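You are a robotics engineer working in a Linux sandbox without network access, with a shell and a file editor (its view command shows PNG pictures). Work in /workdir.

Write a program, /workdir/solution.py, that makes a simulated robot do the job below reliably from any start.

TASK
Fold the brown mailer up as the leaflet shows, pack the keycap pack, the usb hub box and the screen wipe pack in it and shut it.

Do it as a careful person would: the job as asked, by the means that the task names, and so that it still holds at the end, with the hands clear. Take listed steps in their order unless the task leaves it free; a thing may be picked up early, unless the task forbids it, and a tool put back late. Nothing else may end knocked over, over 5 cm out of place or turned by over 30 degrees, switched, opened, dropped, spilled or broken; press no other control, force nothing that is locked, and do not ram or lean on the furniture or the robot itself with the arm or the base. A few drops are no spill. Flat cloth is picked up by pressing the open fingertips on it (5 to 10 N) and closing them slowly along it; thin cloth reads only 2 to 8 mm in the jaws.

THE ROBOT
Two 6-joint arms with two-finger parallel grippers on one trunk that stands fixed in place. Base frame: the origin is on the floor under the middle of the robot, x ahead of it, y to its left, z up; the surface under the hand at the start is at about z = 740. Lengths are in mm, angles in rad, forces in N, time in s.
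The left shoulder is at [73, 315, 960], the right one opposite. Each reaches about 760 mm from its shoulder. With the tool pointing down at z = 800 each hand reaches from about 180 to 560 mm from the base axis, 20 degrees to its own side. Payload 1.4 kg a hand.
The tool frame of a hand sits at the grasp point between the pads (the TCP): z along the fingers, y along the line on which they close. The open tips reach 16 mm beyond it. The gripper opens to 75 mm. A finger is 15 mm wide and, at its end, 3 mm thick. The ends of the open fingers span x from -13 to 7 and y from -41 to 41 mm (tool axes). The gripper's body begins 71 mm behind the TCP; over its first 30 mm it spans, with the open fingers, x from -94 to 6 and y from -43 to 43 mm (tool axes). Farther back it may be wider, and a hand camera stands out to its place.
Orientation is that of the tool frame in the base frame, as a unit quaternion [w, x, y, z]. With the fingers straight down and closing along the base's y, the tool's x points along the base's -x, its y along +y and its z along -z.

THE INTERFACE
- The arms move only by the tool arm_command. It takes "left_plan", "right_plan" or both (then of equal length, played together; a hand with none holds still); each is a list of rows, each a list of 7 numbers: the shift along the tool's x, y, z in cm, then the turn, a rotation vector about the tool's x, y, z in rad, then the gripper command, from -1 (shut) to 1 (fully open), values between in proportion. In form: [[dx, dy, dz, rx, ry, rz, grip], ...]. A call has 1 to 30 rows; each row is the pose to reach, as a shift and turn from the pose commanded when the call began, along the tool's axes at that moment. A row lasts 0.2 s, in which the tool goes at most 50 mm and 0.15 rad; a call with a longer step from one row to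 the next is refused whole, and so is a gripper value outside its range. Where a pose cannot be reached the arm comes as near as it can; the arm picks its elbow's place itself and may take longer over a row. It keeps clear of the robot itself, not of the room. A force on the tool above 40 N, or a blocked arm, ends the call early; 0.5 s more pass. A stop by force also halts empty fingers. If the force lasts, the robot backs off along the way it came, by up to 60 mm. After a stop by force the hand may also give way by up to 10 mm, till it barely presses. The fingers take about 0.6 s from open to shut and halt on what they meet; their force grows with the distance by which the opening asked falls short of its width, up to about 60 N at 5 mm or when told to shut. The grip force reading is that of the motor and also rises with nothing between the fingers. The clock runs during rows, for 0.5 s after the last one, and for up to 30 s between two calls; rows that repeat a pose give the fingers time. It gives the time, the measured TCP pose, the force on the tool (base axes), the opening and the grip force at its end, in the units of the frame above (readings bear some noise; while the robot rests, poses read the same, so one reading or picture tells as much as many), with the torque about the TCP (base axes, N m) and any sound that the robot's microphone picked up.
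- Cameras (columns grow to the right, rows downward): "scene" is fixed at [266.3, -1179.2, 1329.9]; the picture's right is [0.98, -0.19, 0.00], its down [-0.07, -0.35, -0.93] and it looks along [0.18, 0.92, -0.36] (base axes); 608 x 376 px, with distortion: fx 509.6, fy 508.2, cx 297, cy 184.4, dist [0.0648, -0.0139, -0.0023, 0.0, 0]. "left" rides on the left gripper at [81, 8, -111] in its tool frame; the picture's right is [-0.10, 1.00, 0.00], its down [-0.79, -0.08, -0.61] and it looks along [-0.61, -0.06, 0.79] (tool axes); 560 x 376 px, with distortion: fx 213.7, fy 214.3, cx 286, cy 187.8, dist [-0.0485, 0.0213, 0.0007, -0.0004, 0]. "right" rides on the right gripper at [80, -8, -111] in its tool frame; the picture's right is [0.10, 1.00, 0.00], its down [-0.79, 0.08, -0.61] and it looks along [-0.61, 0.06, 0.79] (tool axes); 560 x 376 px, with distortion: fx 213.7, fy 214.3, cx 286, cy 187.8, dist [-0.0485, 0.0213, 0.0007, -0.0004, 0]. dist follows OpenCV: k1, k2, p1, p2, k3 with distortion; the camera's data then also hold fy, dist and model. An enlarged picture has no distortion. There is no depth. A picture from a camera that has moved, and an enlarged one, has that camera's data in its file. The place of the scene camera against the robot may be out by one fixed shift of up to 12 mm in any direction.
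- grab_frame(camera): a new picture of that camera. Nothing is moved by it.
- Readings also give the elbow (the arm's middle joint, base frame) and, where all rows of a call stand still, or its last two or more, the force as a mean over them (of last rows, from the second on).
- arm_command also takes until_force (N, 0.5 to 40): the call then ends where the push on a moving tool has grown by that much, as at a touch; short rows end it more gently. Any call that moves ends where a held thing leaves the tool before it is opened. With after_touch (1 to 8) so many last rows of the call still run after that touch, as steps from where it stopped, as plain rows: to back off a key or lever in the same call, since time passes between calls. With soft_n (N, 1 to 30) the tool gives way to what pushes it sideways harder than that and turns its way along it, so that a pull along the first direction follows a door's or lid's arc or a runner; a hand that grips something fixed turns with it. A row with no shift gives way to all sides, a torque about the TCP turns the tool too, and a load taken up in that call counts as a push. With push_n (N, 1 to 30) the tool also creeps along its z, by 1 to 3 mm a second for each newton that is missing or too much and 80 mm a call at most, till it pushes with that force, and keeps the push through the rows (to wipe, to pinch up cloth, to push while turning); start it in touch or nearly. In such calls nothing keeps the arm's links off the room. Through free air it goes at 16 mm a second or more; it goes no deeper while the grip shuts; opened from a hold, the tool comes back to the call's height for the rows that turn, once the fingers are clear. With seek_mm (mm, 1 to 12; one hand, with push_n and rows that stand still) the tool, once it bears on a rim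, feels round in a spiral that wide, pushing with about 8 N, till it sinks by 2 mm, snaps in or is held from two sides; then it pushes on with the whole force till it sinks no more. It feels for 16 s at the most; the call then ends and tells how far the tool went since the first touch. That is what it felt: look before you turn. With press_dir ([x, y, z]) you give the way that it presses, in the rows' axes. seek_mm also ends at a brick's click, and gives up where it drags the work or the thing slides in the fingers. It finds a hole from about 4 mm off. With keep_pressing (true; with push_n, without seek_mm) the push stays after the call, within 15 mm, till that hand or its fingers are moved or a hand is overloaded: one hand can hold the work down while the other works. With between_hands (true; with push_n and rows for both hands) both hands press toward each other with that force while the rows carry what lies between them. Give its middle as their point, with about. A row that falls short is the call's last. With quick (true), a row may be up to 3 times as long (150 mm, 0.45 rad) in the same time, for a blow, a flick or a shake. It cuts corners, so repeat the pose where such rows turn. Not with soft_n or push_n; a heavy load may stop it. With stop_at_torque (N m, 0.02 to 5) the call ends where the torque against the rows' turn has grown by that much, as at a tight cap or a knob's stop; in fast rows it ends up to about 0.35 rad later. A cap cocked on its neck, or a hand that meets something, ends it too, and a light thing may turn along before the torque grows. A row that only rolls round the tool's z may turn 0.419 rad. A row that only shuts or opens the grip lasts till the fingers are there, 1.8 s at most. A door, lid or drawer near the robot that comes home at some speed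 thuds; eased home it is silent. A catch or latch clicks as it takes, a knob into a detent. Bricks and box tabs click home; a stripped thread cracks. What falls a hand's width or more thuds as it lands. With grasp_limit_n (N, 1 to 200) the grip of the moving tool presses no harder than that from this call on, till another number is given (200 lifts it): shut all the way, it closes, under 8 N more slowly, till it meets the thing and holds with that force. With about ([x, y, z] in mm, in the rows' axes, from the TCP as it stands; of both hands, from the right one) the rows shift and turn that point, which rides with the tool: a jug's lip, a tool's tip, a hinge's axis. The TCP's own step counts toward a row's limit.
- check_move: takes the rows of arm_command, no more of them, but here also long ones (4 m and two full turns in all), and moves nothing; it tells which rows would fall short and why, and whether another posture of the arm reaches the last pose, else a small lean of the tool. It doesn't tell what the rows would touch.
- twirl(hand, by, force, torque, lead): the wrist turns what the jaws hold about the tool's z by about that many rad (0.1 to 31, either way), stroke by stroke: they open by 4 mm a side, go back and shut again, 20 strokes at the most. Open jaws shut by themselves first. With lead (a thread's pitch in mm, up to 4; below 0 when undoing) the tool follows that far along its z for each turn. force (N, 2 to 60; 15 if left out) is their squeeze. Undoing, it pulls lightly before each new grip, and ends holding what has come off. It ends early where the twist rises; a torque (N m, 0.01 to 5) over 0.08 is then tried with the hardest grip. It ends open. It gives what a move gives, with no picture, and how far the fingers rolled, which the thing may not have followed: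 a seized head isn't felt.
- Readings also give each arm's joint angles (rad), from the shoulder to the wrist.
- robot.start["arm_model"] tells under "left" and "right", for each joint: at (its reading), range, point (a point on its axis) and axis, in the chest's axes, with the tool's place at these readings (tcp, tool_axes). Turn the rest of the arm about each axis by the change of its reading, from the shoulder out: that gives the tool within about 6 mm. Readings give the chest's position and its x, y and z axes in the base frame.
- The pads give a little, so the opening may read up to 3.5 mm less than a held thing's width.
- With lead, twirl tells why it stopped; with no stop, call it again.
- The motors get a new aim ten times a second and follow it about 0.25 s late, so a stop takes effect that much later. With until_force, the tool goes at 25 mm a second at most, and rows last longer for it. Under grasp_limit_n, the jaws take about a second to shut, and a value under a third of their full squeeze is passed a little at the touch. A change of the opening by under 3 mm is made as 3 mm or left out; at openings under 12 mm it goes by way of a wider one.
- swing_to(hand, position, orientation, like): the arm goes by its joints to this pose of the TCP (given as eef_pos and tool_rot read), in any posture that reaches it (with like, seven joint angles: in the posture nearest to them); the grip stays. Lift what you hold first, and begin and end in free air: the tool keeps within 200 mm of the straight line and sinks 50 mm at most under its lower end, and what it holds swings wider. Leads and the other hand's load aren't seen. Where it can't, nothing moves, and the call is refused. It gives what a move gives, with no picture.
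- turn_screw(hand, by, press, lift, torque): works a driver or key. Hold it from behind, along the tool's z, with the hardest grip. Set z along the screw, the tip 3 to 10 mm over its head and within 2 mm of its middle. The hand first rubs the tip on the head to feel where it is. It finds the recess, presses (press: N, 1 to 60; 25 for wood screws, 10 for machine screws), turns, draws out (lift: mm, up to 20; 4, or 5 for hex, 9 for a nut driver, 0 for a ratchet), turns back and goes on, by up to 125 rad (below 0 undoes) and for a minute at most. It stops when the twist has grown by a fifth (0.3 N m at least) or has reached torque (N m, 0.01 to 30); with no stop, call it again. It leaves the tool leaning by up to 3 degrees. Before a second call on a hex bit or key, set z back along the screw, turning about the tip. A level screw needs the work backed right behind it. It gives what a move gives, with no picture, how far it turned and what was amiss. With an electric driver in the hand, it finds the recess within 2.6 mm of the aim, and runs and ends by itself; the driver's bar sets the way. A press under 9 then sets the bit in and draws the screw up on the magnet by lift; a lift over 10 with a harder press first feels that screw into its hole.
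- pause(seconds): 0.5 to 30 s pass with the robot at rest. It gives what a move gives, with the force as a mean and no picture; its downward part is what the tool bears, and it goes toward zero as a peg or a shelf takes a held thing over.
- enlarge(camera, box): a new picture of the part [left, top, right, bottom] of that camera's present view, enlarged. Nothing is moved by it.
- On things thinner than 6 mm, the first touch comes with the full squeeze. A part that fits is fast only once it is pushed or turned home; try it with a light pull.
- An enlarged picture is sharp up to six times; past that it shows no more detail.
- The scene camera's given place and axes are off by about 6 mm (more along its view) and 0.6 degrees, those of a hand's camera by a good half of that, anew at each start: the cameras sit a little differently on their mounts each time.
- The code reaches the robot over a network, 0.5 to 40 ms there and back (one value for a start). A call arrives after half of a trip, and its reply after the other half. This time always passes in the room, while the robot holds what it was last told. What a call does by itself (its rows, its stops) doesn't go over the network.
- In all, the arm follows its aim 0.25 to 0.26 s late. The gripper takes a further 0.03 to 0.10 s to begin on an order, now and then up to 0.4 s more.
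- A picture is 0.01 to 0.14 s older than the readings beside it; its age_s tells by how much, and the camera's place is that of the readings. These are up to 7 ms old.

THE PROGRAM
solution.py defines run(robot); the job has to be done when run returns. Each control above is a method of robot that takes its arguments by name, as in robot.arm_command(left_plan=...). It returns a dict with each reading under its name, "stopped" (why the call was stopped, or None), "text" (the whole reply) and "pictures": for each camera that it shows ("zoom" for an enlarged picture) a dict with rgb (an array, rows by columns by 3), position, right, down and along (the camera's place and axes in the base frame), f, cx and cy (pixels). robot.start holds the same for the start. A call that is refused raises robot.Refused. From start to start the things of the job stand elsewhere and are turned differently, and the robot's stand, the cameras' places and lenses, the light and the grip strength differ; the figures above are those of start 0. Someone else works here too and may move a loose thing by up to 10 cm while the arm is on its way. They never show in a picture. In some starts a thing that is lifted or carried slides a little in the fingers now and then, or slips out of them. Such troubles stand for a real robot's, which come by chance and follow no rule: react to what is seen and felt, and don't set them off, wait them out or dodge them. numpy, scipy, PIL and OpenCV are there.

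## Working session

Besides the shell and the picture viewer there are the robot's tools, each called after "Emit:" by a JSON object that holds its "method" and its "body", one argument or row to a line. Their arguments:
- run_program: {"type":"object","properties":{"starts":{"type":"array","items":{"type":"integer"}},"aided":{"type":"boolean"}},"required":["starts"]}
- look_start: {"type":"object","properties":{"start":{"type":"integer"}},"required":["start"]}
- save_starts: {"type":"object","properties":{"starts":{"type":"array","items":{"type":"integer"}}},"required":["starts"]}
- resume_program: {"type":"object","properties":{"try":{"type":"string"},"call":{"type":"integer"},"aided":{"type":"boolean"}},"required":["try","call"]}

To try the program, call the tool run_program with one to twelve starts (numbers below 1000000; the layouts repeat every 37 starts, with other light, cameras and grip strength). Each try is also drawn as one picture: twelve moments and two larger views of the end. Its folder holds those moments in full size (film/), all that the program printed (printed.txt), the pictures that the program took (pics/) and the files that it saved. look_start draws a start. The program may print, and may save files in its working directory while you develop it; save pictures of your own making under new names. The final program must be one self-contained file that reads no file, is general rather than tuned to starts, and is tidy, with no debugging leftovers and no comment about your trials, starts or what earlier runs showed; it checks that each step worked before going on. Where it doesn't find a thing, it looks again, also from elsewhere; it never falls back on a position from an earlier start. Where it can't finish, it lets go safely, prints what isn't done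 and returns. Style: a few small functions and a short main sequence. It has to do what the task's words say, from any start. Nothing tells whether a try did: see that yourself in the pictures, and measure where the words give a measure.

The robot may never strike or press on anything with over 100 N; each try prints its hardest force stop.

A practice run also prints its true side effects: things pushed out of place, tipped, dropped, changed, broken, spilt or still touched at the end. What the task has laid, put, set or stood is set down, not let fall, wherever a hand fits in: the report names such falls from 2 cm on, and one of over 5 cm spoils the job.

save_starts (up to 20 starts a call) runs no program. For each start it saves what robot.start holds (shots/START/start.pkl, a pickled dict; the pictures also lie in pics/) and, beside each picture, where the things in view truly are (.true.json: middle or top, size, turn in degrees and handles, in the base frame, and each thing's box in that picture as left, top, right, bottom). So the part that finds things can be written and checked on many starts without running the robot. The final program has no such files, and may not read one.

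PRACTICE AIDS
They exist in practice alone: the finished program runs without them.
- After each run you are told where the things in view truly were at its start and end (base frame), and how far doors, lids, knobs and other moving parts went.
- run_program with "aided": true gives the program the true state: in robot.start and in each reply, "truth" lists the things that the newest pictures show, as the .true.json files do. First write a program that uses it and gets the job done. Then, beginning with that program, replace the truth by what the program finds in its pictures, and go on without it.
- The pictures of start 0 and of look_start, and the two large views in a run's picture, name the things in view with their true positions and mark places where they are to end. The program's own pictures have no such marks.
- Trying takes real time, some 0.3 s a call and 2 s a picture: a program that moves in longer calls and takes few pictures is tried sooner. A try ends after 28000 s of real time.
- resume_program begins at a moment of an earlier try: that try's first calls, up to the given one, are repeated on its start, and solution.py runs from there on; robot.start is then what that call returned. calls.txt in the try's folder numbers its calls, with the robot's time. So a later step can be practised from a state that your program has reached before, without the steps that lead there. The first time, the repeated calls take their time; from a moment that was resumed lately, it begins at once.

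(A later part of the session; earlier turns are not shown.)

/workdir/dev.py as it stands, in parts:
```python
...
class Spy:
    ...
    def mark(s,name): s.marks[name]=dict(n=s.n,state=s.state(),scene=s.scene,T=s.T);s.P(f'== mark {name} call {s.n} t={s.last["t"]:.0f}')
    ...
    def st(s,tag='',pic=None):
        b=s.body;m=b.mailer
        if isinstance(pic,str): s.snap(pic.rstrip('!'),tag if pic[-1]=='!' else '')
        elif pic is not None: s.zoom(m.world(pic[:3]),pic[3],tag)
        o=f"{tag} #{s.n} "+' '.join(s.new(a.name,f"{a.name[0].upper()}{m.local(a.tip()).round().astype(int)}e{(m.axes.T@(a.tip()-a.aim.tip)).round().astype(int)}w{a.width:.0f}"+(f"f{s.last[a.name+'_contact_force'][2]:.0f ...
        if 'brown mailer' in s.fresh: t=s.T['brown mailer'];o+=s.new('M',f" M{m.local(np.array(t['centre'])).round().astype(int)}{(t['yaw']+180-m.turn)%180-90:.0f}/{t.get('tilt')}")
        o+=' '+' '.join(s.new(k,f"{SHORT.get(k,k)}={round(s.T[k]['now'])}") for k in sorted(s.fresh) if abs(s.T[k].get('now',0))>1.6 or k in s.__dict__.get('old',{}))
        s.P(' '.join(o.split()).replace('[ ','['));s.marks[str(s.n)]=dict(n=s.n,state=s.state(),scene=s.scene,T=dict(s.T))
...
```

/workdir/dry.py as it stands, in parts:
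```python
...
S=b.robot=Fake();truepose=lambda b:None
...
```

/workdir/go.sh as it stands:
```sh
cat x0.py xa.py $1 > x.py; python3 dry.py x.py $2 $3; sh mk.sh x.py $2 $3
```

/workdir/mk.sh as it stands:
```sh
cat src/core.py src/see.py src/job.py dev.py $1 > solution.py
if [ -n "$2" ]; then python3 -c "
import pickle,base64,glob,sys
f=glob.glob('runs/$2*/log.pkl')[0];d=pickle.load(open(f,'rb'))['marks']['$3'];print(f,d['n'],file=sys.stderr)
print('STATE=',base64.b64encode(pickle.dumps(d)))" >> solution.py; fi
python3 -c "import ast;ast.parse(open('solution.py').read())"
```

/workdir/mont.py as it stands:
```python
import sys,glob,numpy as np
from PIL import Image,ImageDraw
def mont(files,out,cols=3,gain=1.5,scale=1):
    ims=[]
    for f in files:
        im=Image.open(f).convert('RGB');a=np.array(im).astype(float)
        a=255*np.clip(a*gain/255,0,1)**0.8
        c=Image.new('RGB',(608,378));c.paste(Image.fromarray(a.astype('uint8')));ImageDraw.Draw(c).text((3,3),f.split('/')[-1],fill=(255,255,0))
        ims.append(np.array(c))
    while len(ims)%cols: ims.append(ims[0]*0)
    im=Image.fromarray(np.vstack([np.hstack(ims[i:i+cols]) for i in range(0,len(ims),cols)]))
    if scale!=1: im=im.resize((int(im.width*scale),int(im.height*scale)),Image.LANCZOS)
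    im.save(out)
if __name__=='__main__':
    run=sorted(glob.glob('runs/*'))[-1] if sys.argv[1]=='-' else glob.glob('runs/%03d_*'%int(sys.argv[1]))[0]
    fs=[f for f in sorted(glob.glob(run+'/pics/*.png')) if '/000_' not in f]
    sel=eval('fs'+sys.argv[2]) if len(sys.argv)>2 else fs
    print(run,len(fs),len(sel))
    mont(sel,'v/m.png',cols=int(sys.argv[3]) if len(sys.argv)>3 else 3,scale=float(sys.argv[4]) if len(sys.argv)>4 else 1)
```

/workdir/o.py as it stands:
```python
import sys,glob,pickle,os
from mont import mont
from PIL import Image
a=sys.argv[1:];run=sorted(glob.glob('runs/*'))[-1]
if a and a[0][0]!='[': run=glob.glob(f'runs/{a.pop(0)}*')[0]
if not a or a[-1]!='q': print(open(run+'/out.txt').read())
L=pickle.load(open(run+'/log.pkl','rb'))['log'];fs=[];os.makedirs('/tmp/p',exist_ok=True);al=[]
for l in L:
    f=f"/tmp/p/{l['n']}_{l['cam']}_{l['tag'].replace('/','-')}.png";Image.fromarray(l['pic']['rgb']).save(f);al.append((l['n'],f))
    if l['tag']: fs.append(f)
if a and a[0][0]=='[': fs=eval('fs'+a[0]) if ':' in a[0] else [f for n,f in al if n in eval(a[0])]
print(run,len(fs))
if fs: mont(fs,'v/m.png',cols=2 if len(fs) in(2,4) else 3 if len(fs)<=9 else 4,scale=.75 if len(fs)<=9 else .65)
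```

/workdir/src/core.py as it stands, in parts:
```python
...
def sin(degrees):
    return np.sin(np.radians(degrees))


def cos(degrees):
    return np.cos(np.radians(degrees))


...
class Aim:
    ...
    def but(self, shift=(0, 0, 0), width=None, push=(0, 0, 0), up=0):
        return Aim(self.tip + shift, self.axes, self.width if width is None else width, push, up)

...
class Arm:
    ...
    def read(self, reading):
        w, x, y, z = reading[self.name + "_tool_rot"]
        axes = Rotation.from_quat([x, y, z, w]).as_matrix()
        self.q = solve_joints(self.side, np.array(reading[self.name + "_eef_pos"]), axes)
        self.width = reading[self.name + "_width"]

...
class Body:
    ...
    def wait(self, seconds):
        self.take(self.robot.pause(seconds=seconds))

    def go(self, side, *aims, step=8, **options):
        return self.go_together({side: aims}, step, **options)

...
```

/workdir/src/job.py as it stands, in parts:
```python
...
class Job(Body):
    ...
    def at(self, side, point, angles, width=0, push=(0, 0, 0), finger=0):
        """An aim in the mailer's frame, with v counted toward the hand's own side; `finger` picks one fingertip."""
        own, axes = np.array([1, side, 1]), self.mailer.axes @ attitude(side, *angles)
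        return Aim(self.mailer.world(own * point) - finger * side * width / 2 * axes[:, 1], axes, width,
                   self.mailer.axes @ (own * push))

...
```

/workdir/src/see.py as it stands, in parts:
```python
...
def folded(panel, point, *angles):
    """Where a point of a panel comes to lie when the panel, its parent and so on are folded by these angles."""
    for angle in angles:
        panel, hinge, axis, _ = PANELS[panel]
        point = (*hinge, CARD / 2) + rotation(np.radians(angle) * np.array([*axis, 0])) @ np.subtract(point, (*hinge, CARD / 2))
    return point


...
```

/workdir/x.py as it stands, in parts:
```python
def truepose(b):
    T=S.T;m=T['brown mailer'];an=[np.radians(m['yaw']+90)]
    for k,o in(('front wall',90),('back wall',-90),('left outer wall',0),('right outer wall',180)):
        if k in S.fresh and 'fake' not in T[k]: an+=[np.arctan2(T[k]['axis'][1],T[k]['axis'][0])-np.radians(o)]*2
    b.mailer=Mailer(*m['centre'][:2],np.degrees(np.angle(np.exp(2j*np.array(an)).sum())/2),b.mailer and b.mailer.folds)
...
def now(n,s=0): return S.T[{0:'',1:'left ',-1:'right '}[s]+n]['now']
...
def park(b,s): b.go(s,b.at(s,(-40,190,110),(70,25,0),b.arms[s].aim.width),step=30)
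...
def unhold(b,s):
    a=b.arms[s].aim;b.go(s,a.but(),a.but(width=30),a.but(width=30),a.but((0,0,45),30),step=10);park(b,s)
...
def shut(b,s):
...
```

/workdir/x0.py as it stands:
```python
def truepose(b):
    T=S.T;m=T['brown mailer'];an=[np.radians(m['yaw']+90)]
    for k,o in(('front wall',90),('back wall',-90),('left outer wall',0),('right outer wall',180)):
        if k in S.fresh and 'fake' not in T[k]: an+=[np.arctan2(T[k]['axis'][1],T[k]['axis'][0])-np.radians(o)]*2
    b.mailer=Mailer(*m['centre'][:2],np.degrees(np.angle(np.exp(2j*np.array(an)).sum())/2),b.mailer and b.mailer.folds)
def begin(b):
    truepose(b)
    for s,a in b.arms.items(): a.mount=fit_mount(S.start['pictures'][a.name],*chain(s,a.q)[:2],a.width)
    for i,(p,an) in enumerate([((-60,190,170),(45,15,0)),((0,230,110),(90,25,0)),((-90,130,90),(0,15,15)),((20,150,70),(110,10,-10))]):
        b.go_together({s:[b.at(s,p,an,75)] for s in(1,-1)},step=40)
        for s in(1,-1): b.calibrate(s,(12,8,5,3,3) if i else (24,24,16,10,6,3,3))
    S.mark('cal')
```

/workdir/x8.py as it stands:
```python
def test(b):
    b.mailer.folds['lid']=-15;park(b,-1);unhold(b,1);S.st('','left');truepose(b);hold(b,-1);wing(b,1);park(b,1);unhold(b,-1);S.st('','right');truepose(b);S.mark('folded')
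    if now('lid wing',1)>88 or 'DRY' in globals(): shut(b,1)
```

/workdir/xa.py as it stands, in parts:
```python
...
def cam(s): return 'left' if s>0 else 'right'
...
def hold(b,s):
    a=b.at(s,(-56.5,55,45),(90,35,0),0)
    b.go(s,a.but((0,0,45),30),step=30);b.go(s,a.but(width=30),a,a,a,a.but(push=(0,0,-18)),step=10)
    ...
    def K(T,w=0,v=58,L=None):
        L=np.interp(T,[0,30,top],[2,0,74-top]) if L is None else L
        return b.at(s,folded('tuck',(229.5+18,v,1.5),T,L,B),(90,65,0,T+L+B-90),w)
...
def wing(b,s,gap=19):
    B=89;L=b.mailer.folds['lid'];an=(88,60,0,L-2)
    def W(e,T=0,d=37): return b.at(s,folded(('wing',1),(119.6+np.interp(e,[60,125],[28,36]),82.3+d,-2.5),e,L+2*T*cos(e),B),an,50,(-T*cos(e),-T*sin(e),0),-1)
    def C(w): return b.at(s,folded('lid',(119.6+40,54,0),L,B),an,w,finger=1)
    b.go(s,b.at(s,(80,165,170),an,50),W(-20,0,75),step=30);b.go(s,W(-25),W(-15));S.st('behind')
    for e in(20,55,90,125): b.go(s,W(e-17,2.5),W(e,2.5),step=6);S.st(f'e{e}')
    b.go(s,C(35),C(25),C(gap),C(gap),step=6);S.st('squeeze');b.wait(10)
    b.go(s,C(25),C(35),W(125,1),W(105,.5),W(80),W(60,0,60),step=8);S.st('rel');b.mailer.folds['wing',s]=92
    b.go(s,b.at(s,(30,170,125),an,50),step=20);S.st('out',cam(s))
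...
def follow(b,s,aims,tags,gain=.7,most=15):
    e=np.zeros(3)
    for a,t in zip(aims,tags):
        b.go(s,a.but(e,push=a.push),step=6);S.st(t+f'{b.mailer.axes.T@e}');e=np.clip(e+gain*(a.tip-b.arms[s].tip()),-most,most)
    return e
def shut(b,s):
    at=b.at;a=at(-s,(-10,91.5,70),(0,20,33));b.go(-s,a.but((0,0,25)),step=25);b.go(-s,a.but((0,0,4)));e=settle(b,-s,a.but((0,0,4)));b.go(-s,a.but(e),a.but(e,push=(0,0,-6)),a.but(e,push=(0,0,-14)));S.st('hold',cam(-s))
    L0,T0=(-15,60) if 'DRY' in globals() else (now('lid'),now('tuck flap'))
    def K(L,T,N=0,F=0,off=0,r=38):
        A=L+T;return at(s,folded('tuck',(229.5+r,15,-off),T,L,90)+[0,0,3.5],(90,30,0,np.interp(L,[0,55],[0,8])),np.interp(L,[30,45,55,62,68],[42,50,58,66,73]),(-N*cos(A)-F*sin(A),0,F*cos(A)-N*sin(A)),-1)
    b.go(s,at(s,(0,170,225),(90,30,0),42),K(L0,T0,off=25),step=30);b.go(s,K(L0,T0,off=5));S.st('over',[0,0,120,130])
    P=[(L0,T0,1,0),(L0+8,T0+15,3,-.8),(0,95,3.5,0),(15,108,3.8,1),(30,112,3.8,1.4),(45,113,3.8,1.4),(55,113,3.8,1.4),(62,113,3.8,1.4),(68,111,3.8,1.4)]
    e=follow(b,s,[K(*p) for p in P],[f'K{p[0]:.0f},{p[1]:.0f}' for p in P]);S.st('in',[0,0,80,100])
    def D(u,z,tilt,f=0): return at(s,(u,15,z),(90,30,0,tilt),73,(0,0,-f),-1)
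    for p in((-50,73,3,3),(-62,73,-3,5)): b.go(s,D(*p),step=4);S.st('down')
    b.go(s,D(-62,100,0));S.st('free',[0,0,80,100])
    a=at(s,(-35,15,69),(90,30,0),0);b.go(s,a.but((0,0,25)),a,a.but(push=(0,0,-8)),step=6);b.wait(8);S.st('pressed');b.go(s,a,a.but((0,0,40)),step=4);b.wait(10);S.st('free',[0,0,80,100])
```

Emit:
{"method": "resume_program", "body": {
  "try": "049_start14",
  "call": 267,
  "aided": true
}}

```text
start 14: the program ran to its end; ended at 665 s after 21 calls; force stops 0; side effects: none; picture: runs/051_start14/film.png
truly, at the start (base frame, mm): brown mailer middle [391.0, -1.0, 741.0], turned -85.0 degrees; keycap pack middle [450.0, 319.0, 749.0], turned -15.0 degrees; brown mailer inside top [395.0, -1.0, 743.0], turned -85.0 degrees; usb hub box middle [552.0, 203.0, 749.0], turned -135.0 degrees; screen wipe pack middle [459.0, -332.0, 748.0], turned -82.0 degrees; brown mailer right front ear middle [314.0, -123.0, 741.0], turned to -0.0 degrees (shut 90.0, open 0.0); brown mailer right outer wall middle [402.0, -126.0, 741.0], turned to -0.0 degrees (shut 90.0, open 0.0); brown mailer front wall middle [304.0, -9.0, 741.0], turned to -0.0 degrees (shut 90.0, open 0.0); brown mailer right wall top middle [404.0, -161.0, 741.0], turned to 0.0 degrees (shut 90.0, open 0.0); brown mailer right inner wall middle [407.0, -195.0, 741.0], turned to 0.0 degrees (shut 90.0, open 0.0); brown mailer right back ear middle [487.0, -109.0, 741.0], turned to 0.0 degrees (shut 90.0, open 0.0); brown mailer back wall middle [479.0, 6.0, 741.0], turned to -0.0 degrees (shut 90.0, open 0.0); brown mailer left front ear middle [295.0, 106.0, 741.0], turned to -0.0 degrees (shut 90.0, open 0.0); brown mailer left outer wall middle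 [381.0, 123.0, 741.0], turned to -0.0 degrees (shut 90.0, open 0.0); brown mailer right lid wing middle [574.0, -92.0, 741.0], turned to 0.0 degrees (shut 90.0, open 0.0); brown mailer left wall top middle [378.0, 158.0, 741.0], turned to 0.0 degrees (shut 90.0, open 0.0)
truly, at the end (base frame, mm): brown mailer middle [380.0, 0.0, 741.0], turned -80.0 degrees; keycap pack middle [450.0, 319.0, 749.0], turned -15.0 degrees; usb hub box middle [552.0, 203.0, 749.0], turned -135.0 degrees; screen wipe pack middle [459.0, -332.0, 748.0], turned -82.0 degrees; brown mailer left lid wing middle [411.0, 112.0, 860.0], turned to 5.6 degrees (shut 90.0, open 0.0); brown mailer left wall top middle [364.0, 88.0, 805.0], turned to 90.0 degrees (shut 90.0, open 0.0); brown mailer left outer wall middle [363.0, 92.0, 773.0], turned to 89.6 degrees (shut 90.0, open 0.0); brown mailer right wall top middle [397.0, -89.0, 805.0], turned to 90.1 degrees (shut 90.0, open 0.0); brown mailer left inner wall middle [365.0, 85.0, 774.0], turned to 89.3 degrees (shut 90.0, open 0.0); brown mailer right lid wing middle [424.0, -71.0, 859.0], turned to 102.2 degrees (shut 90.0, open 0.0); brown mailer right outer wall middle [397.0, -92.0, 773.0], turned to 89.6 degrees (shut 90.0, open 0.0); brown mailer right inner wall middle [396.0, -85.0, 774.0], turned to 89.3 degrees (shut 90.0, open 0.0); brown mailer lid middle [432.0, 9.0, 859.0], turned to 1.9 degrees (shut 90.0, open 0.0); brown mailer tuck flap middle [404.0, 4.0, 925.0], turned to 63.4 degrees (shut 90.0, open 0.0); brown mailer front wall middle [325.0, -10.0, 773.0], turned to 90.7 degrees (shut 90.0, open 0.0); brown mailer back wall middle [435.0, 10.0, 773.0], turned to 91.0 degrees (shut 90.0, open 0.0)
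truly, parts that move: brown mailer right front ear turns from 90 (shut) to 0 (open) degrees: -0 at the start, -0 to -0 on the way, -0 at the end; brown mailer right outer wall turns from 90 (shut) to 0 (open) degrees: -0 at the start, -0 to 89.6 on the way, 89.6 at the end; brown mailer front wall turns from 90 (shut) to 0 (open) degrees: -0 at the start, -0 to 91.2 on the way, 90.7 at the end; brown mailer right wall top turns from 90 (shut) to 0 (open) degrees: 0 at the start, 0 to 90.1 on the way, 90.1 at the end; brown mailer right inner wall turns from 90 (shut) to 0 (open) degrees: 0 at the start, 0 to 89.3 on the way, 89.3 at the end; brown mailer right back ear turns from 90 (shut) to 0 (open) degrees: 0 at the start, 0 to 89.5 on the way, 89.5 at the end; brown mailer back wall turns from 90 (shut) to 0 (open) degrees: -0 at the start, -0 to 91.2 on the way, 91 at the end; brown mailer left front ear turns from 90 (shut) to 0 (open) degrees: -0 at the start, -0 to -0 on the way, -0 at the end
```

```bash
cd /workdir && python3 o.py
```

```text
#271 L[-40 188 108]e[0 -2 -2]w29 R[-40 -191 110]e[0 -1 0]w50 M[2 0 1]1/0 B=90 F=90 lbe=90 li=89 lo=90 lt=90 Lid=-15 rbe=90 ri=89 rw=102 ro=90 rt=90
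behind #275 L[99 117 77]e[-3 -1 -3]w50 R[-60 -54 44]e[-4 1 -1]w3 M[-4 2 2]1/0 F=91
e20 #276 L[74 121 82]e[-4 1 -5]w50 M[-4 2 2]1/1 B=91 lw=10
e55 #277 L[72 112 86]e[11 4 -5]w50 R[-61 -54 44]e[-4 1 -1]w3 M[-5 3 2]1/1 B=92 lw=17 Lid=-7
e90 #278 L[75 99 88]e[20 12 -10]w50 R[-61 -54 44]e[-5 1 -1]w3 M[-4 2 2]1/1 Lid=-5
e125 #279 L[81 71 96]e[19 6 -6]w50 R[-61 -54 44]e[-4 1 -1]w3 M[-4 2 3]1/1 B=91 lw=20 Lid=-2
squeeze #280 L[67 60 98]e[6 7 -8]w19 M[-4 2 2]1/1 lw=12 Lid=2
rel #282 L[56 117 100]e[15 0 2]w50 R[-62 -51 44]e[-5 4 -1]w3 M[-8 8 2]4/1 B=92 lw=16 Lid=10
out #284 L[31 171 121]e[1 1 -4]w50 M[-8 8 2]4/0 B=91 lw=6 Lid=2
#288 L[-42 190 109]e[-2 0 -1]w50 R[-38 -189 110]e[2 1 0]w30 M[-8 8 1]3/0 T=63
== mark folded call 288 t=665

runs/051_start14 0
```

```bash
cd /workdir && python3 - <<'EOF'
s=open('xa.py').read()
s=s.replace("np.interp(e,[60,125],[28,36])","42").replace("d=37)","d=43)").replace("B=89;L=b.mailer","B=90;L=b.mailer")
s=s.replace("for e in(20,55,90,125): b.go(s,W(e-17,2.5),W(e,2.5),step=6);S.st(f'e{e}')","E=(5,25,45,65,85,105,125);follow(b,s,[W(e,min(3,e/5)) for e in E],[f'e{e}' for e in E])").replace("(119.6+40,54,0),L","(119.6+42,50,0),L")
open('xa.py','w').write(s)
s=open('x8.py').read().replace("hold(b,-1);","hold(b,-1);S.st('','left');truepose(b);");open('x8.py','w').write(s)
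EOF
sh go.sh x8.py 049 wing1 | grep -v wing
```

```text
runs/049_start14/log.pkl 267
```

Emit:
{"method": "resume_program", "body": {
  "try": "049_start14",
  "call": 267,
  "aided": true
}}

```text
start 14: the program ran to its end; ended at 668 s after 26 calls; force stops 0; side effects: none; picture: runs/052_start14/film.png
truly, at the start (base frame, mm): brown mailer middle [391.0, -1.0, 741.0], turned -85.0 degrees; keycap pack middle [450.0, 319.0, 749.0], turned -15.0 degrees; brown mailer inside top [395.0, -1.0, 743.0], turned -85.0 degrees; usb hub box middle [552.0, 203.0, 749.0], turned -135.0 degrees; screen wipe pack middle [459.0, -332.0, 748.0], turned -82.0 degrees; brown mailer right front ear middle [314.0, -123.0, 741.0], turned to -0.0 degrees (shut 90.0, open 0.0); brown mailer right outer wall middle [402.0, -126.0, 741.0], turned to -0.0 degrees (shut 90.0, open 0.0); brown mailer front wall middle [304.0, -9.0, 741.0], turned to -0.0 degrees (shut 90.0, open 0.0); brown mailer right wall top middle [404.0, -161.0, 741.0], turned to 0.0 degrees (shut 90.0, open 0.0); brown mailer right inner wall middle [407.0, -195.0, 741.0], turned to 0.0 degrees (shut 90.0, open 0.0); brown mailer right back ear middle [487.0, -109.0, 741.0], turned to 0.0 degrees (shut 90.0, open 0.0); brown mailer back wall middle [479.0, 6.0, 741.0], turned to -0.0 degrees (shut 90.0, open 0.0); brown mailer left front ear middle [295.0, 106.0, 741.0], turned to -0.0 degrees (shut 90.0, open 0.0); brown mailer left outer wall middle [381.0, 123.0, 741.0], turned to -0.0 degrees (shut 90.0, open 0.0); brown mailer right lid wing middle [574.0, -92.0, 741.0], turned to 0.0 degrees (shut 90.0, open 0.0); brown mailer left wall top middle [378.0, 158.0, 741.0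], turned to 0.0 degrees (shut 90.0, open 0.0)
truly, at the end (base frame, mm): brown mailer middle [386.0, -6.0, 741.0], turned -83.0 degrees; keycap pack middle [450.0, 319.0, 749.0], turned -15.0 degrees; usb hub box middle [552.0, 203.0, 749.0], turned -135.0 degrees; screen wipe pack middle [459.0, -332.0, 748.0], turned -82.0 degrees; brown mailer left wall top middle [375.0, 83.0, 805.0], turned to 90.0 degrees (shut 90.0, open 0.0); brown mailer right wall top middle [396.0, -96.0, 805.0], turned to 90.1 degrees (shut 90.0, open 0.0); brown mailer left outer wall middle [375.0, 87.0, 773.0], turned to 89.6 degrees (shut 90.0, open 0.0); brown mailer right outer wall middle [396.0, -99.0, 773.0], turned to 89.6 degrees (shut 90.0, open 0.0); brown mailer left lid wing middle [422.0, 82.0, 864.0], turned to 87.3 degrees (shut 90.0, open 0.0); brown mailer left inner wall middle [375.0, 79.0, 774.0], turned to 89.4 degrees (shut 90.0, open 0.0); brown mailer right lid wing middle [441.0, -77.0, 864.0], turned to 102.3 degrees (shut 90.0, open 0.0); brown mailer right inner wall middle [396.0, -92.0, 774.0], turned to 89.3 degrees (shut 90.0, open 0.0); brown mailer front wall middle [330.0, -13.0, 773.0], turned to 90.8 degrees (shut 90.0, open 0.0); brown mailer lid middle [454.0, 2.0, 858.0], turned to -13.5 degrees (shut 90.0, open 0.0); brown mailer tuck flap middle [445.0, 1.0, 930.0], turned to 61.7 degrees (shut 90.0, open 0.0); brown mailer back wall middle [441.0, 0.0, 773.0], turned to 90.3 degrees (shut 90.0, open 0.0)
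truly, parts that move: brown mailer right front ear turns from 90 (shut) to 0 (open) degrees: -0 at the start, -0 to -0 on the way, -0 at the end; brown mailer right outer wall turns from 90 (shut) to 0 (open) degrees: -0 at the start, -0 to 89.6 on the way, 89.6 at the end; brown mailer front wall turns from 90 (shut) to 0 (open) degrees: -0 at the start, -0 to 91.2 on the way, 90.8 at the end; brown mailer right wall top turns from 90 (shut) to 0 (open) degrees: 0 at the start, 0 to 90.1 on the way, 90.1 at the end; brown mailer right inner wall turns from 90 (shut) to 0 (open) degrees: 0 at the start, 0 to 89.3 on the way, 89.3 at the end; brown mailer right back ear turns from 90 (shut) to 0 (open) degrees: 0 at the start, 0 to 89.5 on the way, 89.5 at the end; brown mailer back wall turns from 90 (shut) to 0 (open) degrees: -0 at the start, -0 to 91.2 on the way, 90.3 at the end; brown mailer left front ear turns from 90 (shut) to 0 (open) degrees: -0 at the start, -0 to -0 on the way, -0 at the end
```

```bash
cd /workdir && python3 o.py
```

```text
#271 L[-40 188 108]e[0 -2 -2]w29 R[-39 -190 110]e[1 0 0]w50 M[2 0 1]1/0 B=90 F=90 lbe=90 li=89 lo=90 lt=90 Lid=-15 rbe=90 ri=89 rw=102 ro=90 rt=90
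#274 L[-40 192 107]e[-1 1 -3]w29 R[-62 -53 45]e[-5 2 0]w3 M[-4 2 2]1/0
behind #276 L[103 123 91]e[-3 0 -3]w50 R[-58 -54 45]e[-5 2 0]w3 M[0 0 2]-0/0
e5[0. 0. 0.] #277 L[86 128 94]e[-4 1 -4]w50 F=91 lw=7
e25[2.8 -0.9 3.1] #278 L[74 123 100]e[-2 0 -4]w50 M[-1 0 2]-0/1 B=91 lw=18
e45[2. -0.4 4.1] #279 L[63 119 100]e[0 3 -8]w50 R[-58 -53 45]e[-5 2 0]w3 lw=31
e65[0.7 -2.4 6.7] #280 L[51 106 105]e[-3 4 -8]w50 B=92 lw=63 Lid=-8
e85[2.3 -3.4 7.6] #281 L[46 87 109]e[-6 0 -7]w50 M[-1 0 2]-0/0 B=91 lw=93 Lid=-12
e105[4.9 -0.7 7. ] #282 L[52 73 113]e[-4 -2 -3]w50 M[-1 0 1]-0/0 B=90 lw=111 Lid=-15 T=64
e125[4.5 1.3 4.5] #283 L[62 61 112]e[-1 -2 -1]w50 R[-58 -53 45]e[-5 3 0]w3 B=89 lw=130 Lid=-17
squeeze #284 L[64 58 107]e[4 8 0]w20 R[-57 -54 45]e[-3 2 0]w3 M[1 0 1]-1/0 B=90 lw=150 Lid=-16
rel #286 L[41 117 107]e[-2 0 -4]w50 R[-56 -54 45]e[-3 2 0]w3 M[2 0 1]-1/0 lw=87
out #288 L[33 170 122]e[3 0 -3]w50 M[2 0 2]-1/0 Lid=-13
#292 L[-42 190 108]e[-2 0 -2]w50 R[-38 -190 112]e[2 0 2]w30 M[1 0 1]-1/0 B=91 Lid=-14 T=62
#293 L[-47 189 108]e[-2 -1 -2]w50 R[-36 -191 112]e[2 0 2]w30 M[0 0 1]0/0 B=90
== mark folded call 293 t=668

runs/052_start14 0
```

```bash
cd /workdir && cat > x8.py <<'EOF'
def test(b):
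    s=1;B=90;L=-15;an=(88,60,0,L-2)
    def W(e,T=0,d=43): return b.at(s,folded(('wing',1),(119.6+42,82.3+d,-2.5),e,L+2*T*cos(e),B),an,50,(-T*cos(e),-T*sin(e),0),-1)
    def C(w): return b.at(s,folded('lid',(119.6+42,48,0),L,B),an,w,(0,-1,0),finger=1)
    b.go(s,C(35),C(25),C(12),C(12),C(12),step=6);S.st('squeeze')
    b.go(s,C(25),C(35),W(125,1),W(105,.5),W(80),W(60,0,60),step=8);S.st('rel');b.mailer.folds['wing',s]=92
    b.go(s,b.at(s,(30,170,125),an,50),step=20)
    park(b,1);unhold(b,-1);S.st('','right');truepose(b);S.mark('folded')
    if now('lid wing',1)>88 or 'DRY' in globals(): shut(b,1)
EOF
sh go.sh x8.py 052 283 | grep -v wing
```

```text
[255, 106] 4 {'panel': (1.0, 'finger', 'tuck', 1, 3)}runs/052_start14/log.pkl 283
```

Emit:
{"method": "resume_program", "body": {
  "try": "052_start14",
  "call": 283,
  "aided": true
}}

```text
start 14: the program ran to its end; ended at 710 s after 36 calls; force stops 0; side effects: parcel right roll is still touched; picture: runs/053_start14/film.png
truly, at the start (base frame, mm): brown mailer middle [391.0, -1.0, 741.0], turned -85.0 degrees; keycap pack middle [450.0, 319.0, 749.0], turned -15.0 degrees; brown mailer inside top [395.0, -1.0, 743.0], turned -85.0 degrees; usb hub box middle [552.0, 203.0, 749.0], turned -135.0 degrees; screen wipe pack middle [459.0, -332.0, 748.0], turned -82.0 degrees; brown mailer right front ear middle [314.0, -123.0, 741.0], turned to -0.0 degrees (shut 90.0, open 0.0); brown mailer right outer wall middle [402.0, -126.0, 741.0], turned to -0.0 degrees (shut 90.0, open 0.0); brown mailer front wall middle [304.0, -9.0, 741.0], turned to -0.0 degrees (shut 90.0, open 0.0); brown mailer right wall top middle [404.0, -161.0, 741.0], turned to 0.0 degrees (shut 90.0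, open 0.0); brown mailer right inner wall middle [407.0, -195.0, 741.0], turned to 0.0 degrees (shut 90.0, open 0.0); brown mailer right back ear middle [487.0, -109.0, 741.0], turned to 0.0 degrees (shut 90.0, open 0.0); brown mailer back wall middle [479.0, 6.0, 741.0], turned to -0.0 degrees (shut 90.0, open 0.0); brown mailer left front ear middle [295.0, 106.0, 741.0], turned to -0.0 degrees (shut 90.0, open 0.0); brown mailer left outer wall middle [381.0, 123.0, 741.0], turned to -0.0 degrees (shut 90.0, open 0.0); brown mailer right lid wing middle [574.0, -92.0, 741.0], turned to 0.0 degrees (shut 90.0, open 0.0); brown mailer left wall top middle [378.0, 158.0, 741.0], turned to 0.0 degrees (shut 90.0, open 0.0)
truly, at the end (base frame, mm): brown mailer middle [406.0, -7.0, 741.0], turned -92.0 degrees; keycap pack middle [450.0, 319.0, 749.0], turned -15.0 degrees; usb hub box middle [552.0, 203.0, 749.0], turned -135.0 degrees; screen wipe pack middle [459.0, -332.0, 748.0], turned -82.0 degrees; brown mailer right wall top middle [402.0, -96.0, 804.0], turned to 90.3 degrees (shut 90.0, open 0.0); brown mailer right lid wing middle [404.0, -84.0, 779.0], turned to 101.9 degrees (shut 90.0, open 0.0); brown mailer right outer wall middle [402.0, -100.0, 773.0], turned to 90.4 degrees (shut 90.0, open 0.0); brown mailer right inner wall middle [403.0, -93.0, 773.0], turned to 89.2 degrees (shut 90.0, open 0.0); brown mailer right back ear middle [433.0, -98.0, 771.0], turned to 90.0 degrees (shut 90.0, open 0.0); brown mailer lid middle [406.0, -7.0, 802.0], turned to 91.4 degrees (shut 90.0, open 0.0); brown mailer front wall middle [349.0, -5.0, 773.0], turned to 89.5 degrees (shut 90.0, open 0.0); brown mailer tuck flap middle [352.0, -5.0, 772.0],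 turned to 88.2 degrees (shut 90.0, open 0.0); brown mailer left wall top middle [409.0, 83.0, 805.0], turned to 89.8 degrees (shut 90.0, open 0.0); brown mailer left lid wing middle [410.0, 74.0, 779.0], turned to 91.7 degrees (shut 90.0, open 0.0); brown mailer left inner wall middle [409.0, 79.0, 774.0], turned to 89.6 degrees (shut 90.0, open 0.0); brown mailer left outer wall middle [409.0, 87.0, 773.0], turned to 89.6 degrees (shut 90.0, open 0.0)
truly, parts that move: brown mailer right front ear turns from 90 (shut) to 0 (open) degrees: -0 at the start, -0 to -0 on the way, -0 at the end; brown mailer right outer wall turns from 90 (shut) to 0 (open) degrees: -0 at the start, -0 to 90.4 on the way, 90.4 at the end; brown mailer front wall turns from 90 (shut) to 0 (open) degrees: -0 at the start, -0 to 91.2 on the way, 89.5 at the end; brown mailer right wall top turns from 90 (shut) to 0 (open) degrees: 0 at the start, 0 to 90.3 on the way, 90.3 at the end; brown mailer right inner wall turns from 90 (shut) to 0 (open) degrees: 0 at the start, 0 to 89.3 on the way, 89.2 at the end; brown mailer right back ear turns from 90 (shut) to 0 (open) degrees: 0 at the start, 0 to 90.1 on the way, 90 at the end; brown mailer back wall turns from 90 (shut) to 0 (open) degrees: -0 at the start, -0 to 91.2 on the way, 90.1 at the end; brown mailer left front ear turns from 90 (shut) to 0 (open) degrees: -0 at the start, -0 to -0 on the way, -0 at the end
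```

```bash
cd /workdir && python3 o.py
```

```text
STOPPED 284 stopped in row 8 (left hand): the held thing left the tool; the commanded pose is now the measured one
squeeze #285 L[68 55 107]e[5 7 0]w13 R[-56 -54 45]e[-3 2 0]w3f24 M[3 -1 2]-2/0 B=91 F=91 lbe=90 li=89 lw=164 lo=90 lt=90 Lid=-14 rbe=90 ri=89 ro=90 rt=90 T=63
rel #286 L[46 117 109]e[3 1 -2]w50 R[-56 -54 45]e[-2 2 0]w3 M[3 -1 1]-2/0 lw=92 rw=102
#291 L[-39 186 110]e[1 -4 0]w50 R[-40 -192 110]e[0 -2 0]w30 Lid=-12 T=56
== mark folded call 291 t=659
hold #297 L[-49 186 110]e[1 -4 0]w50 R[-8 -92 68]e[-1 -4 -7]w0 M[0 0 1]0/0
over #300 L[77 13 207]e[-2 -2 0]w43
K-12,56[0. 0. 0.] #301 L[72 15 200]e[-3 0 -4]w43 Lid=-11 T=61
K-4,71[2.2 0.3 2.7] #302 L[52 13 190]e[-1 -2 -6]w43 Lid=-2 T=74
K0,95[1.7 1.4 5.3] #303 L[42 13 179]e[0 -3 -2]w43 Lid=2 T=91
K15,108[0.2 2.5 3.1] #304 L[14 14 159]e[-3 -4 0]w43 Lid=18 T=104
K30,112[2. 3.4 0.6] #305 L[4 14 143]e[4 -4 7]w41 Lid=21 T=115
K45,113[-2. 4. -4.8] #306 L[-7 13 126]e[7 -6 17]w49f8 Lid=31
K55,113[-5.7 5.2 -13.1] #307 L[-9 11 94]e[10 -9 8]w58 R[-6 -91 68]e[0 -2 -7]w0 M[5 0 1]-2/0 B=90 Lid=56
K62,113[-9. 7.7 -9.7] #308 L[-9 11 88]e[12 -12 11]w66f9 Lid=57 T=113
K68,111[-11.4 10.4 -10.6] #309 L[-5 11 81]e[18 -14 15]w71f10 Lid=58 T=115
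in #310 L[-5 11 81]e[18 -14 15]w71
down #311 L[-2 10 88]e[12 -5 13]w71f10 Lid=52
down #312 L[-2 9 86]e[23 -6 15]w71f11 Lid=58
free #314 L[-20 9 105]e[6 -6 5]w71 B=91 F=90 Lid=54 T=85
pressed #316 L[-35 9 65]e[0 -6 -4]w0 R[-4 -90 68]e[2 -1 -7]w0 M[18 -2 1]-8/0 li=90 Lid=92 T=88
free #319 L[-38 13 106]e[-3 -2 -3]w0 Lid=91

runs/053_start14 4
```

View /workdir/v/m.png

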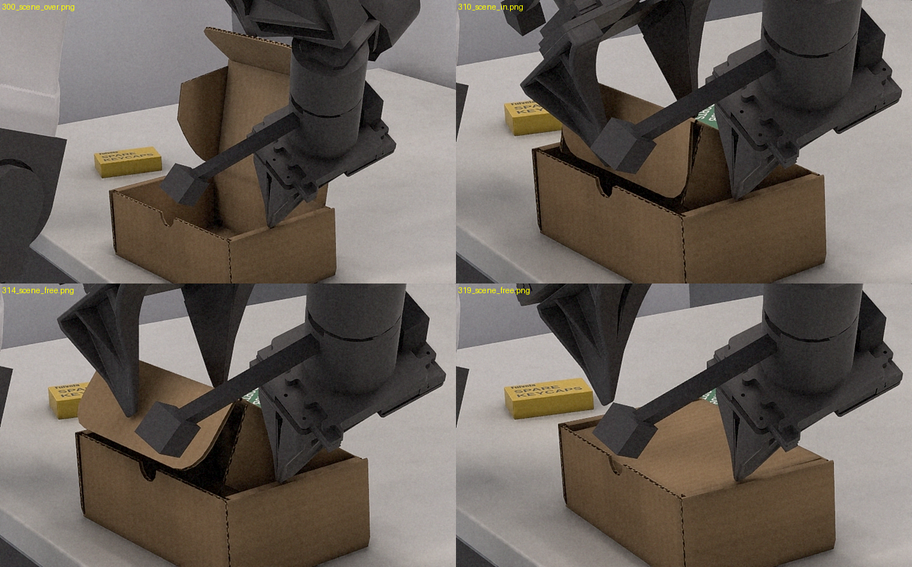

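```bash
cd /workdir
python3 - <<'EOF'
s=open('xa.py').read()
s=s.replace("np.interp(L,[0,55],[0,8])),np.interp(L,[30,45,55,62,68],[42,50,58,66,73])","max(0,L-40)),55").replace("(90,30,0),42),K(L0","(90,30,0),55),K(L0")
i=s.index("    P=[(L0,T0,1,0)")
s=s[:i]+'''    P=[(L0,T0,1,0),(L0+8,T0+15,3,-.8),(0,95,3.5,0),(12,106,3.5,1),(22,108,3,1.4),(32,108,3,1.4),(42,108,3,1.4),(52,110,3,1.4),(61,110,3,1.4),(69,106,2.5,1.4)]
    e=follow(b,s,[K(*p) for p in P],[f'K{p[0]:.0f},{p[1]:.0f}' for p in P]);S.st('in',[0,0,80,100])
    def D(u,z,tilt,f=0): return at(s,(u,15,z),(90,30,0,tilt),55,(0,0,-f),-1)
    for p in((-52,73,20,2),(-58,73,8,3),(-62,73,-3,3)): b.go(s,D(*p),step=4);S.st('down')
    b.go(s,D(-62,100,0));S.st('free',[0,0,80,100])
    a=at(s,(-35,15,69),(90,30,0),0);b.go(s,a.but((0,0,25)),a,a.but(push=(0,0,-6)),step=6);b.wait(8);S.st('pressed');b.go(s,a,a.but((0,0,40)),step=4);b.wait(10);S.st('free')
'''
s=s.replace("S.st(t+f'{b.mailer.axes.T@e}');","S.st(t+f'{b.mailer.axes.T@e}',{'K22':cam(-s)+'!','K32':[0,0,130,110]}.get(t[:3]));").replace("S.st('over',[0,0,120,130])","S.st('over')")
open('xa.py','w').write(s)
EOF
echo "def test(b): shut(b,1)" > x8.py; sh go.sh x8.py 053 folded
```

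```text
[255, 106] 5 {'panel': (-1.0, 'finger', 'tuck', 1, 2)}runs/053_start14/log.pkl 291
```

Emit:
{"method": "resume_program", "body": {
  "try": "053_start14",
  "call": 291,
  "aided": true
}}

```text
start 14: the program ran to its end; ended at 711 s after 29 calls; force stops 0; side effects: parcel lid is still touched; parcel flap is still touched; parcel right roll is still touched; picture: runs/054_start14/film.png
truly, at the start (base frame, mm): brown mailer middle [391.0, -1.0, 741.0], turned -85.0 degrees; keycap pack middle [450.0, 319.0, 749.0], turned -15.0 degrees; brown mailer inside top [395.0, -1.0, 743.0], turned -85.0 degrees; usb hub box middle [552.0, 203.0, 749.0], turned -135.0 degrees; screen wipe pack middle [459.0, -332.0, 748.0], turned -82.0 degrees; brown mailer right front ear middle [314.0, -123.0, 741.0], turned to -0.0 degrees (shut 90.0, open 0.0); brown mailer right outer wall middle [402.0, -126.0, 741.0], turned to -0.0 degrees (shut 90.0, open 0.0); brown mailer front wall middle [304.0, -9.0, 741.0], turned to -0.0 degrees (shut 90.0, open 0.0); brown mailer right wall top middle [404.0, -161.0, 741.0], turned to 0.0 degrees (shut 90.0, open 0.0); brown mailer right inner wall middle [407.0, -195.0, 741.0], turned to 0.0 degrees (shut 90.0, open 0.0); brown mailer right back ear middle [487.0, -109.0, 741.0], turned to 0.0 degrees (shut 90.0, open 0.0); brown mailer back wall middle [479.0, 6.0, 741.0], turned to -0.0 degrees (shut 90.0, open 0.0); brown mailer left front ear middle [295.0, 106.0, 741.0], turned to -0.0 degrees (shut 90.0, open 0.0); brown mailer left outer wall middle [381.0, 123.0, 741.0], turned to -0.0 degrees (shut 90.0, open 0.0); brown mailer right lid wing middle [574.0, -92.0, 741.0], turned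 to 0.0 degrees (shut 90.0, open 0.0); brown mailer left wall top middle [378.0, 158.0, 741.0], turned to 0.0 degrees (shut 90.0, open 0.0)
truly, at the end (base frame, mm): brown mailer middle [386.0, -5.0, 741.0], turned -82.0 degrees; keycap pack middle [450.0, 319.0, 749.0], turned -15.0 degrees; brown mailer inside top [390.0, -5.0, 743.0], turned -82.0 degrees; screen wipe pack middle [459.0, -332.0, 748.0], turned -82.0 degrees; brown mailer tuck flap middle [373.0, -7.0, 878.0], turned to 115.3 degrees (shut 90.0, open 0.0); brown mailer right wall top middle [399.0, -94.0, 804.0], turned to 90.1 degrees (shut 90.0, open 0.0); brown mailer right lid wing middle [406.0, -80.0, 842.0], turned to 102.3 degrees (shut 90.0, open 0.0); brown mailer lid middle [415.0, -1.0, 853.0], turned to 27.0 degrees (shut 90.0, open 0.0); brown mailer right outer wall middle [399.0, -98.0, 773.0], turned to 90.4 degrees (shut 90.0, open 0.0); brown mailer right inner wall middle [398.0, -91.0, 773.0], turned to 89.3 degrees (shut 90.0, open 0.0); brown mailer left lid wing middle [384.0, 76.0, 842.0], turned to 91.8 degrees (shut 90.0, open 0.0); brown mailer left wall top middle [374.0, 84.0, 805.0], turned to 90.0 degrees (shut 90.0, open 0.0); brown mailer front wall middle [331.0, -13.0, 773.0], turned to 90.6 degrees (shut 90.0, open 0.0); brown mailer back wall middle [442.0, 2.0, 773.0], turned to 91.2 degrees (shut 90.0, open 0.0); brown mailer left inner wall middle [375.0, 80.0, 774.0], turned to 89.4 degrees (shut 90.0, open 0.0); brown mailer left outer wall middle [374.0, 87.0, 773.0], turned to 89.6 degrees (shut 90.0, open 0.0)
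truly, parts that move: brown mailer right front ear turns from 90 (shut) to 0 (open) degrees: -0 at the start, -0 to -0 on the way, -0 at the end; brown mailer right outer wall turns from 90 (shut) to 0 (open) degrees: -0 at the start, -0 to 90.4 on the way, 90.4 at the end; brown mailer front wall turns from 90 (shut) to 0 (open) degrees: -0 at the start, -0 to 91.1 on the way, 90.6 at the end; brown mailer right wall top turns from 90 (shut) to 0 (open) degrees: 0 at the start, 0 to 90.1 on the way, 90.1 at the end; brown mailer right inner wall turns from 90 (shut) to 0 (open) degrees: 0 at the start, 0 to 89.3 on the way, 89.3 at the end; brown mailer right back ear turns from 90 (shut) to 0 (open) degrees: 0 at the start, 0 to 0 on the way, 0 at the end; brown mailer back wall turns from 90 (shut) to 0 (open) degrees: -0 at the start, -0 to 91.2 on the way, 91.2 at the end; brown mailer left front ear turns from 90 (shut) to 0 (open) degrees: -0 at the start, -0 to -0 on the way, -0 at the end
```

```bash
cd /workdir && python3 o.py
```

```text
hold #296 L[-49 185 110]e[1 -4 0]w50 R[-10 -92 68]e[-2 -3 -4]w0 M[0 0 1]0/0 B=91 F=91 li=89 lw=92 lo=90 lt=90 Lid=-12 ri=89 rw=102 ro=90 rt=90 T=56
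over #298 L[83 15 206]e[-2 0 -2]w56
K-12,56[0. 0. 0.] #299 L[80 15 200]e[-2 0 -4]w56 T=60
K-4,71[1.4 0.2 2.7] #300 L[58 14 189]e[-1 -2 -8]w56 Lid=-2 T=75
K0,95[1.1 1.1 6.1] #301 L[48 14 180]e[1 -2 -3]w56 Lid=2 T=90
K12,106[-0.5 1.8 3.7] #302 L[23 14 163]e[-4 -3 0]w56 Lid=17 T=99
K22,108[2.4 2.3 1.1] #304 L[11 15 146]e[-4 -3 -2]w56 Lid=15 T=111
K32,108[3.4 2.6 1.4] #306 L[16 15 142]e[13 -3 8]w54 lbe=90 Lid=8 T=115
K42,108[-7.8 2.5 -4.9] #307 L[6 15 133]e[24 -3 19]w55f8 Lid=17
K52,110[-14.8 2.3 -15. ] #308 L[-7 15 119]e[25 -3 28]w55f12 Lid=30
K61,110[-14.9 1.8 -15. ] #309 L[-15 14 107]e[22 -3 28]w56f10 Lid=40
K69,106[-14.8 2.3 -15. ] #310 L[-19 12 93]e[23 -6 24]w56f13 B=90 Lid=52
in #311 L[-19 12 93]e[23 -6 24]w56
down #312 L[-6 12 103]e[20 -3 21]w56f11 R[-9 -92 68]e[-1 -3 -4]w0 M[3 0 1]-1/0 B=86 Lid=46
down #313 L[2 13 110]e[33 -2 33]w57f18 R[-9 -92 68]e[0 -3 -4]w0 B=85 Lid=41
down #314 L[8 12 114]e[43 -3 43]w59f20 M[4 0 1]-1/0 B=84 Lid=35
free #316 L[2 12 118]e[37 -3 18]w59 R[-9 -92 68]e[-1 -3 -4]w0 M[3 0 1]-1/0 B=90 Lid=29
pressed #318 L[4 13 106]e[39 -2 37]w58 R[-8 -93 68]e[0 -4 -4]w0 M[4 0 1]-1/0 B=84 Lid=38
free #320 L[-4 14 119]e[31 -1 10]w58 R[-9 -91 68]e[0 -2 -4]w0 M[-2 2 1]2/0 B=91 Lid=27

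runs/054_start14 4
```

View /workdir/v/m.png

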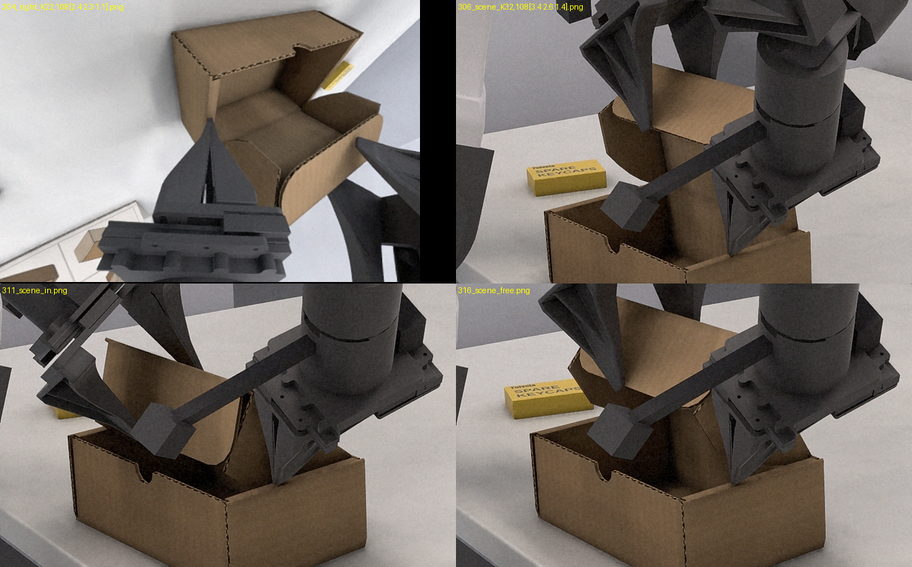

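```bash
cd /workdir && python3 - <<'EOF'
s=open('xa.py').read()
i=s.index("    def K(L,T,N=0,F=0")
s=s[:i]+'''    def K(L,T,N=0,F=0,off=0,r=38):
        A=L+T;return at(s,folded('tuck',(229.5+r,15,-off),T,L,91)+[0,0,3.5*cos(max(0,L-25))],(90,30,0,max(0,L-25)),46,(-N*cos(A)-F*cos(L),0,-F*sin(L)-N*sin(A)),-1)
    b.go(s,at(s,(0,170,225),(90,30,0),46),K(L0,T0,off=25),step=30);b.go(s,K(L0,T0,off=5,r=42));S.st('over')
    P=[(L0,T0,1,0,0,42),(L0+8,T0+15,3,-.8,0,41),(5,90,3.3,0,0,40),(16,93,3.3,.5),(27,96,3.3,.8),(38,102,3.3,1.4),(49,108,3.3,1.9),(57,109,3.3,1.9),(63,109,3,1.9),(69,106,2.5,1.9)]
    e=follow(b,s,[K(*p) for p in P],[f'K{p[0]:.0f},{p[1]:.0f}' for p in P],most=10);S.st('in',[0,0,80,100])
    def D(L,tilt,f=0,w=50): return at(s,folded('lid',(119.6+76,15,0),L,91)+[0,0,3.5],(90,30,0,tilt),w,(0,0,-f),1)
    for p in((70,35,2),(78,15,3),(87,-3,3)): b.go(s,D(*p),step=4);S.st('down')
    a=at(s,(-30,15,69),(90,30,0),20);b.go(s,b.arms[s].aim.but((0,0,25)),a.but((0,0,30)));S.st('free',[0,0,80,100])
    b.go(s,a,a.but(push=(0,0,-5)),step=6);b.wait(8);S.st('pressed');b.go(s,a,a.but((0,0,40)),step=4);b.wait(20);S.st('free')
'''
s=s.replace(",{'K22':cam(-s)+'!','K32':[0,0,130,110]}.get(t[:3]))",")")
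open('xa.py','w').write(s)
EOF
sh go.sh x8.py 053 folded
```

```text
[255, 106] 6 {'panel': (-1.0, 'finger', 'tuck', 1, 4)}runs/053_start14/log.pkl 291
```

Emit:
{"method": "resume_program", "body": {
  "try": "053_start14",
  "call": 291,
  "aided": true
}}

```text
start 14: the program ran to its end; ended at 721 s after 28 calls; force stops 0; side effects: parcel right roll is still touched; picture: runs/055_start14/film.png
truly, at the start (base frame, mm): brown mailer middle [391.0, -1.0, 741.0], turned -85.0 degrees; keycap pack middle [450.0, 319.0, 749.0], turned -15.0 degrees; brown mailer inside top [395.0, -1.0, 743.0], turned -85.0 degrees; usb hub box middle [552.0, 203.0, 749.0], turned -135.0 degrees; screen wipe pack middle [459.0, -332.0, 748.0], turned -82.0 degrees; brown mailer right front ear middle [314.0, -123.0, 741.0], turned to -0.0 degrees (shut 90.0, open 0.0); brown mailer right outer wall middle [402.0, -126.0, 741.0], turned to -0.0 degrees (shut 90.0, open 0.0); brown mailer front wall middle [304.0, -9.0, 741.0], turned to -0.0 degrees (shut 90.0, open 0.0); brown mailer right wall top middle [404.0, -161.0, 741.0], turned to 0.0 degrees (shut 90.0, open 0.0); brown mailer right inner wall middle [407.0, -195.0, 741.0], turned to 0.0 degrees (shut 90.0, open 0.0); brown mailer right back ear middle [487.0, -109.0, 741.0], turned to 0.0 degrees (shut 90.0, open 0.0); brown mailer back wall middle [479.0, 6.0, 741.0], turned to -0.0 degrees (shut 90.0, open 0.0); brown mailer left front ear middle [295.0, 106.0, 741.0], turned to -0.0 degrees (shut 90.0, open 0.0); brown mailer left outer wall middle [381.0, 123.0, 741.0], turned to -0.0 degrees (shut 90.0, open 0.0); brown mailer right lid wing middle [574.0, -92.0, 741.0], turned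 to 0.0 degrees (shut 90.0, open 0.0); brown mailer left wall top middle [378.0, 158.0, 741.0], turned to 0.0 degrees (shut 90.0, open 0.0)
truly, at the end (base frame, mm): brown mailer middle [389.0, -6.0, 741.0], turned -84.0 degrees; keycap pack middle [450.0, 319.0, 749.0], turned -15.0 degrees; usb hub box middle [552.0, 203.0, 749.0], turned -135.0 degrees; screen wipe pack middle [459.0, -332.0, 748.0], turned -82.0 degrees; brown mailer right wall top middle [398.0, -95.0, 804.0], turned to 90.1 degrees (shut 90.0, open 0.0); brown mailer right lid wing middle [398.0, -83.0, 780.0], turned to 102.2 degrees (shut 90.0, open 0.0); brown mailer right outer wall middle [398.0, -99.0, 773.0], turned to 90.4 degrees (shut 90.0, open 0.0); brown mailer right inner wall middle [398.0, -92.0, 773.0], turned to 89.3 degrees (shut 90.0, open 0.0); brown mailer right front ear middle [366.0, -99.0, 772.0], turned to 90.1 degrees (shut 90.0, open 0.0); brown mailer lid middle [390.0, -6.0, 802.0], turned to 91.4 degrees (shut 90.0, open 0.0); brown mailer left wall top middle [380.0, 84.0, 805.0], turned to 89.9 degrees (shut 90.0, open 0.0); brown mailer tuck flap middle [336.0, -11.0, 772.0], turned to 88.2 degrees (shut 90.0, open 0.0); brown mailer front wall middle [333.0, -12.0, 773.0], turned to 89.5 degrees (shut 90.0, open 0.0); brown mailer left lid wing middle [382.0, 75.0, 779.0], turned to 91.8 degrees (shut 90.0, open 0.0); brown mailer left inner wall middle [381.0, 80.0, 774.0], turned to 89.4 degrees (shut 90.0, open 0.0); brown mailer left outer wall middle [380.0, 87.0, 773.0], turned to 89.6 degrees (shut 90.0, open 0.0)
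truly, parts that move: brown mailer right front ear turns from 90 (shut) to 0 (open) degrees: -0 at the start, -0 to 90.1 on the way, 90.1 at the end; brown mailer right outer wall turns from 90 (shut) to 0 (open) degrees: -0 at the start, -0 to 90.4 on the way, 90.4 at the end; brown mailer front wall turns from 90 (shut) to 0 (open) degrees: -0 at the start, -0 to 91 on the way, 89.5 at the end; brown mailer right wall top turns from 90 (shut) to 0 (open) degrees: 0 at the start, 0 to 90.1 on the way, 90.1 at the end; brown mailer right inner wall turns from 90 (shut) to 0 (open) degrees: 0 at the start, 0 to 89.3 on the way, 89.3 at the end; brown mailer right back ear turns from 90 (shut) to 0 (open) degrees: 0 at the start, 0 to 0 on the way, 0 at the end; brown mailer back wall turns from 90 (shut) to 0 (open) degrees: -0 at the start, -0 to 91.2 on the way, 91.2 at the end; brown mailer left front ear turns from 90 (shut) to 0 (open) degrees: -0 at the start, -0 to -0 on the way, -0 at the end
```

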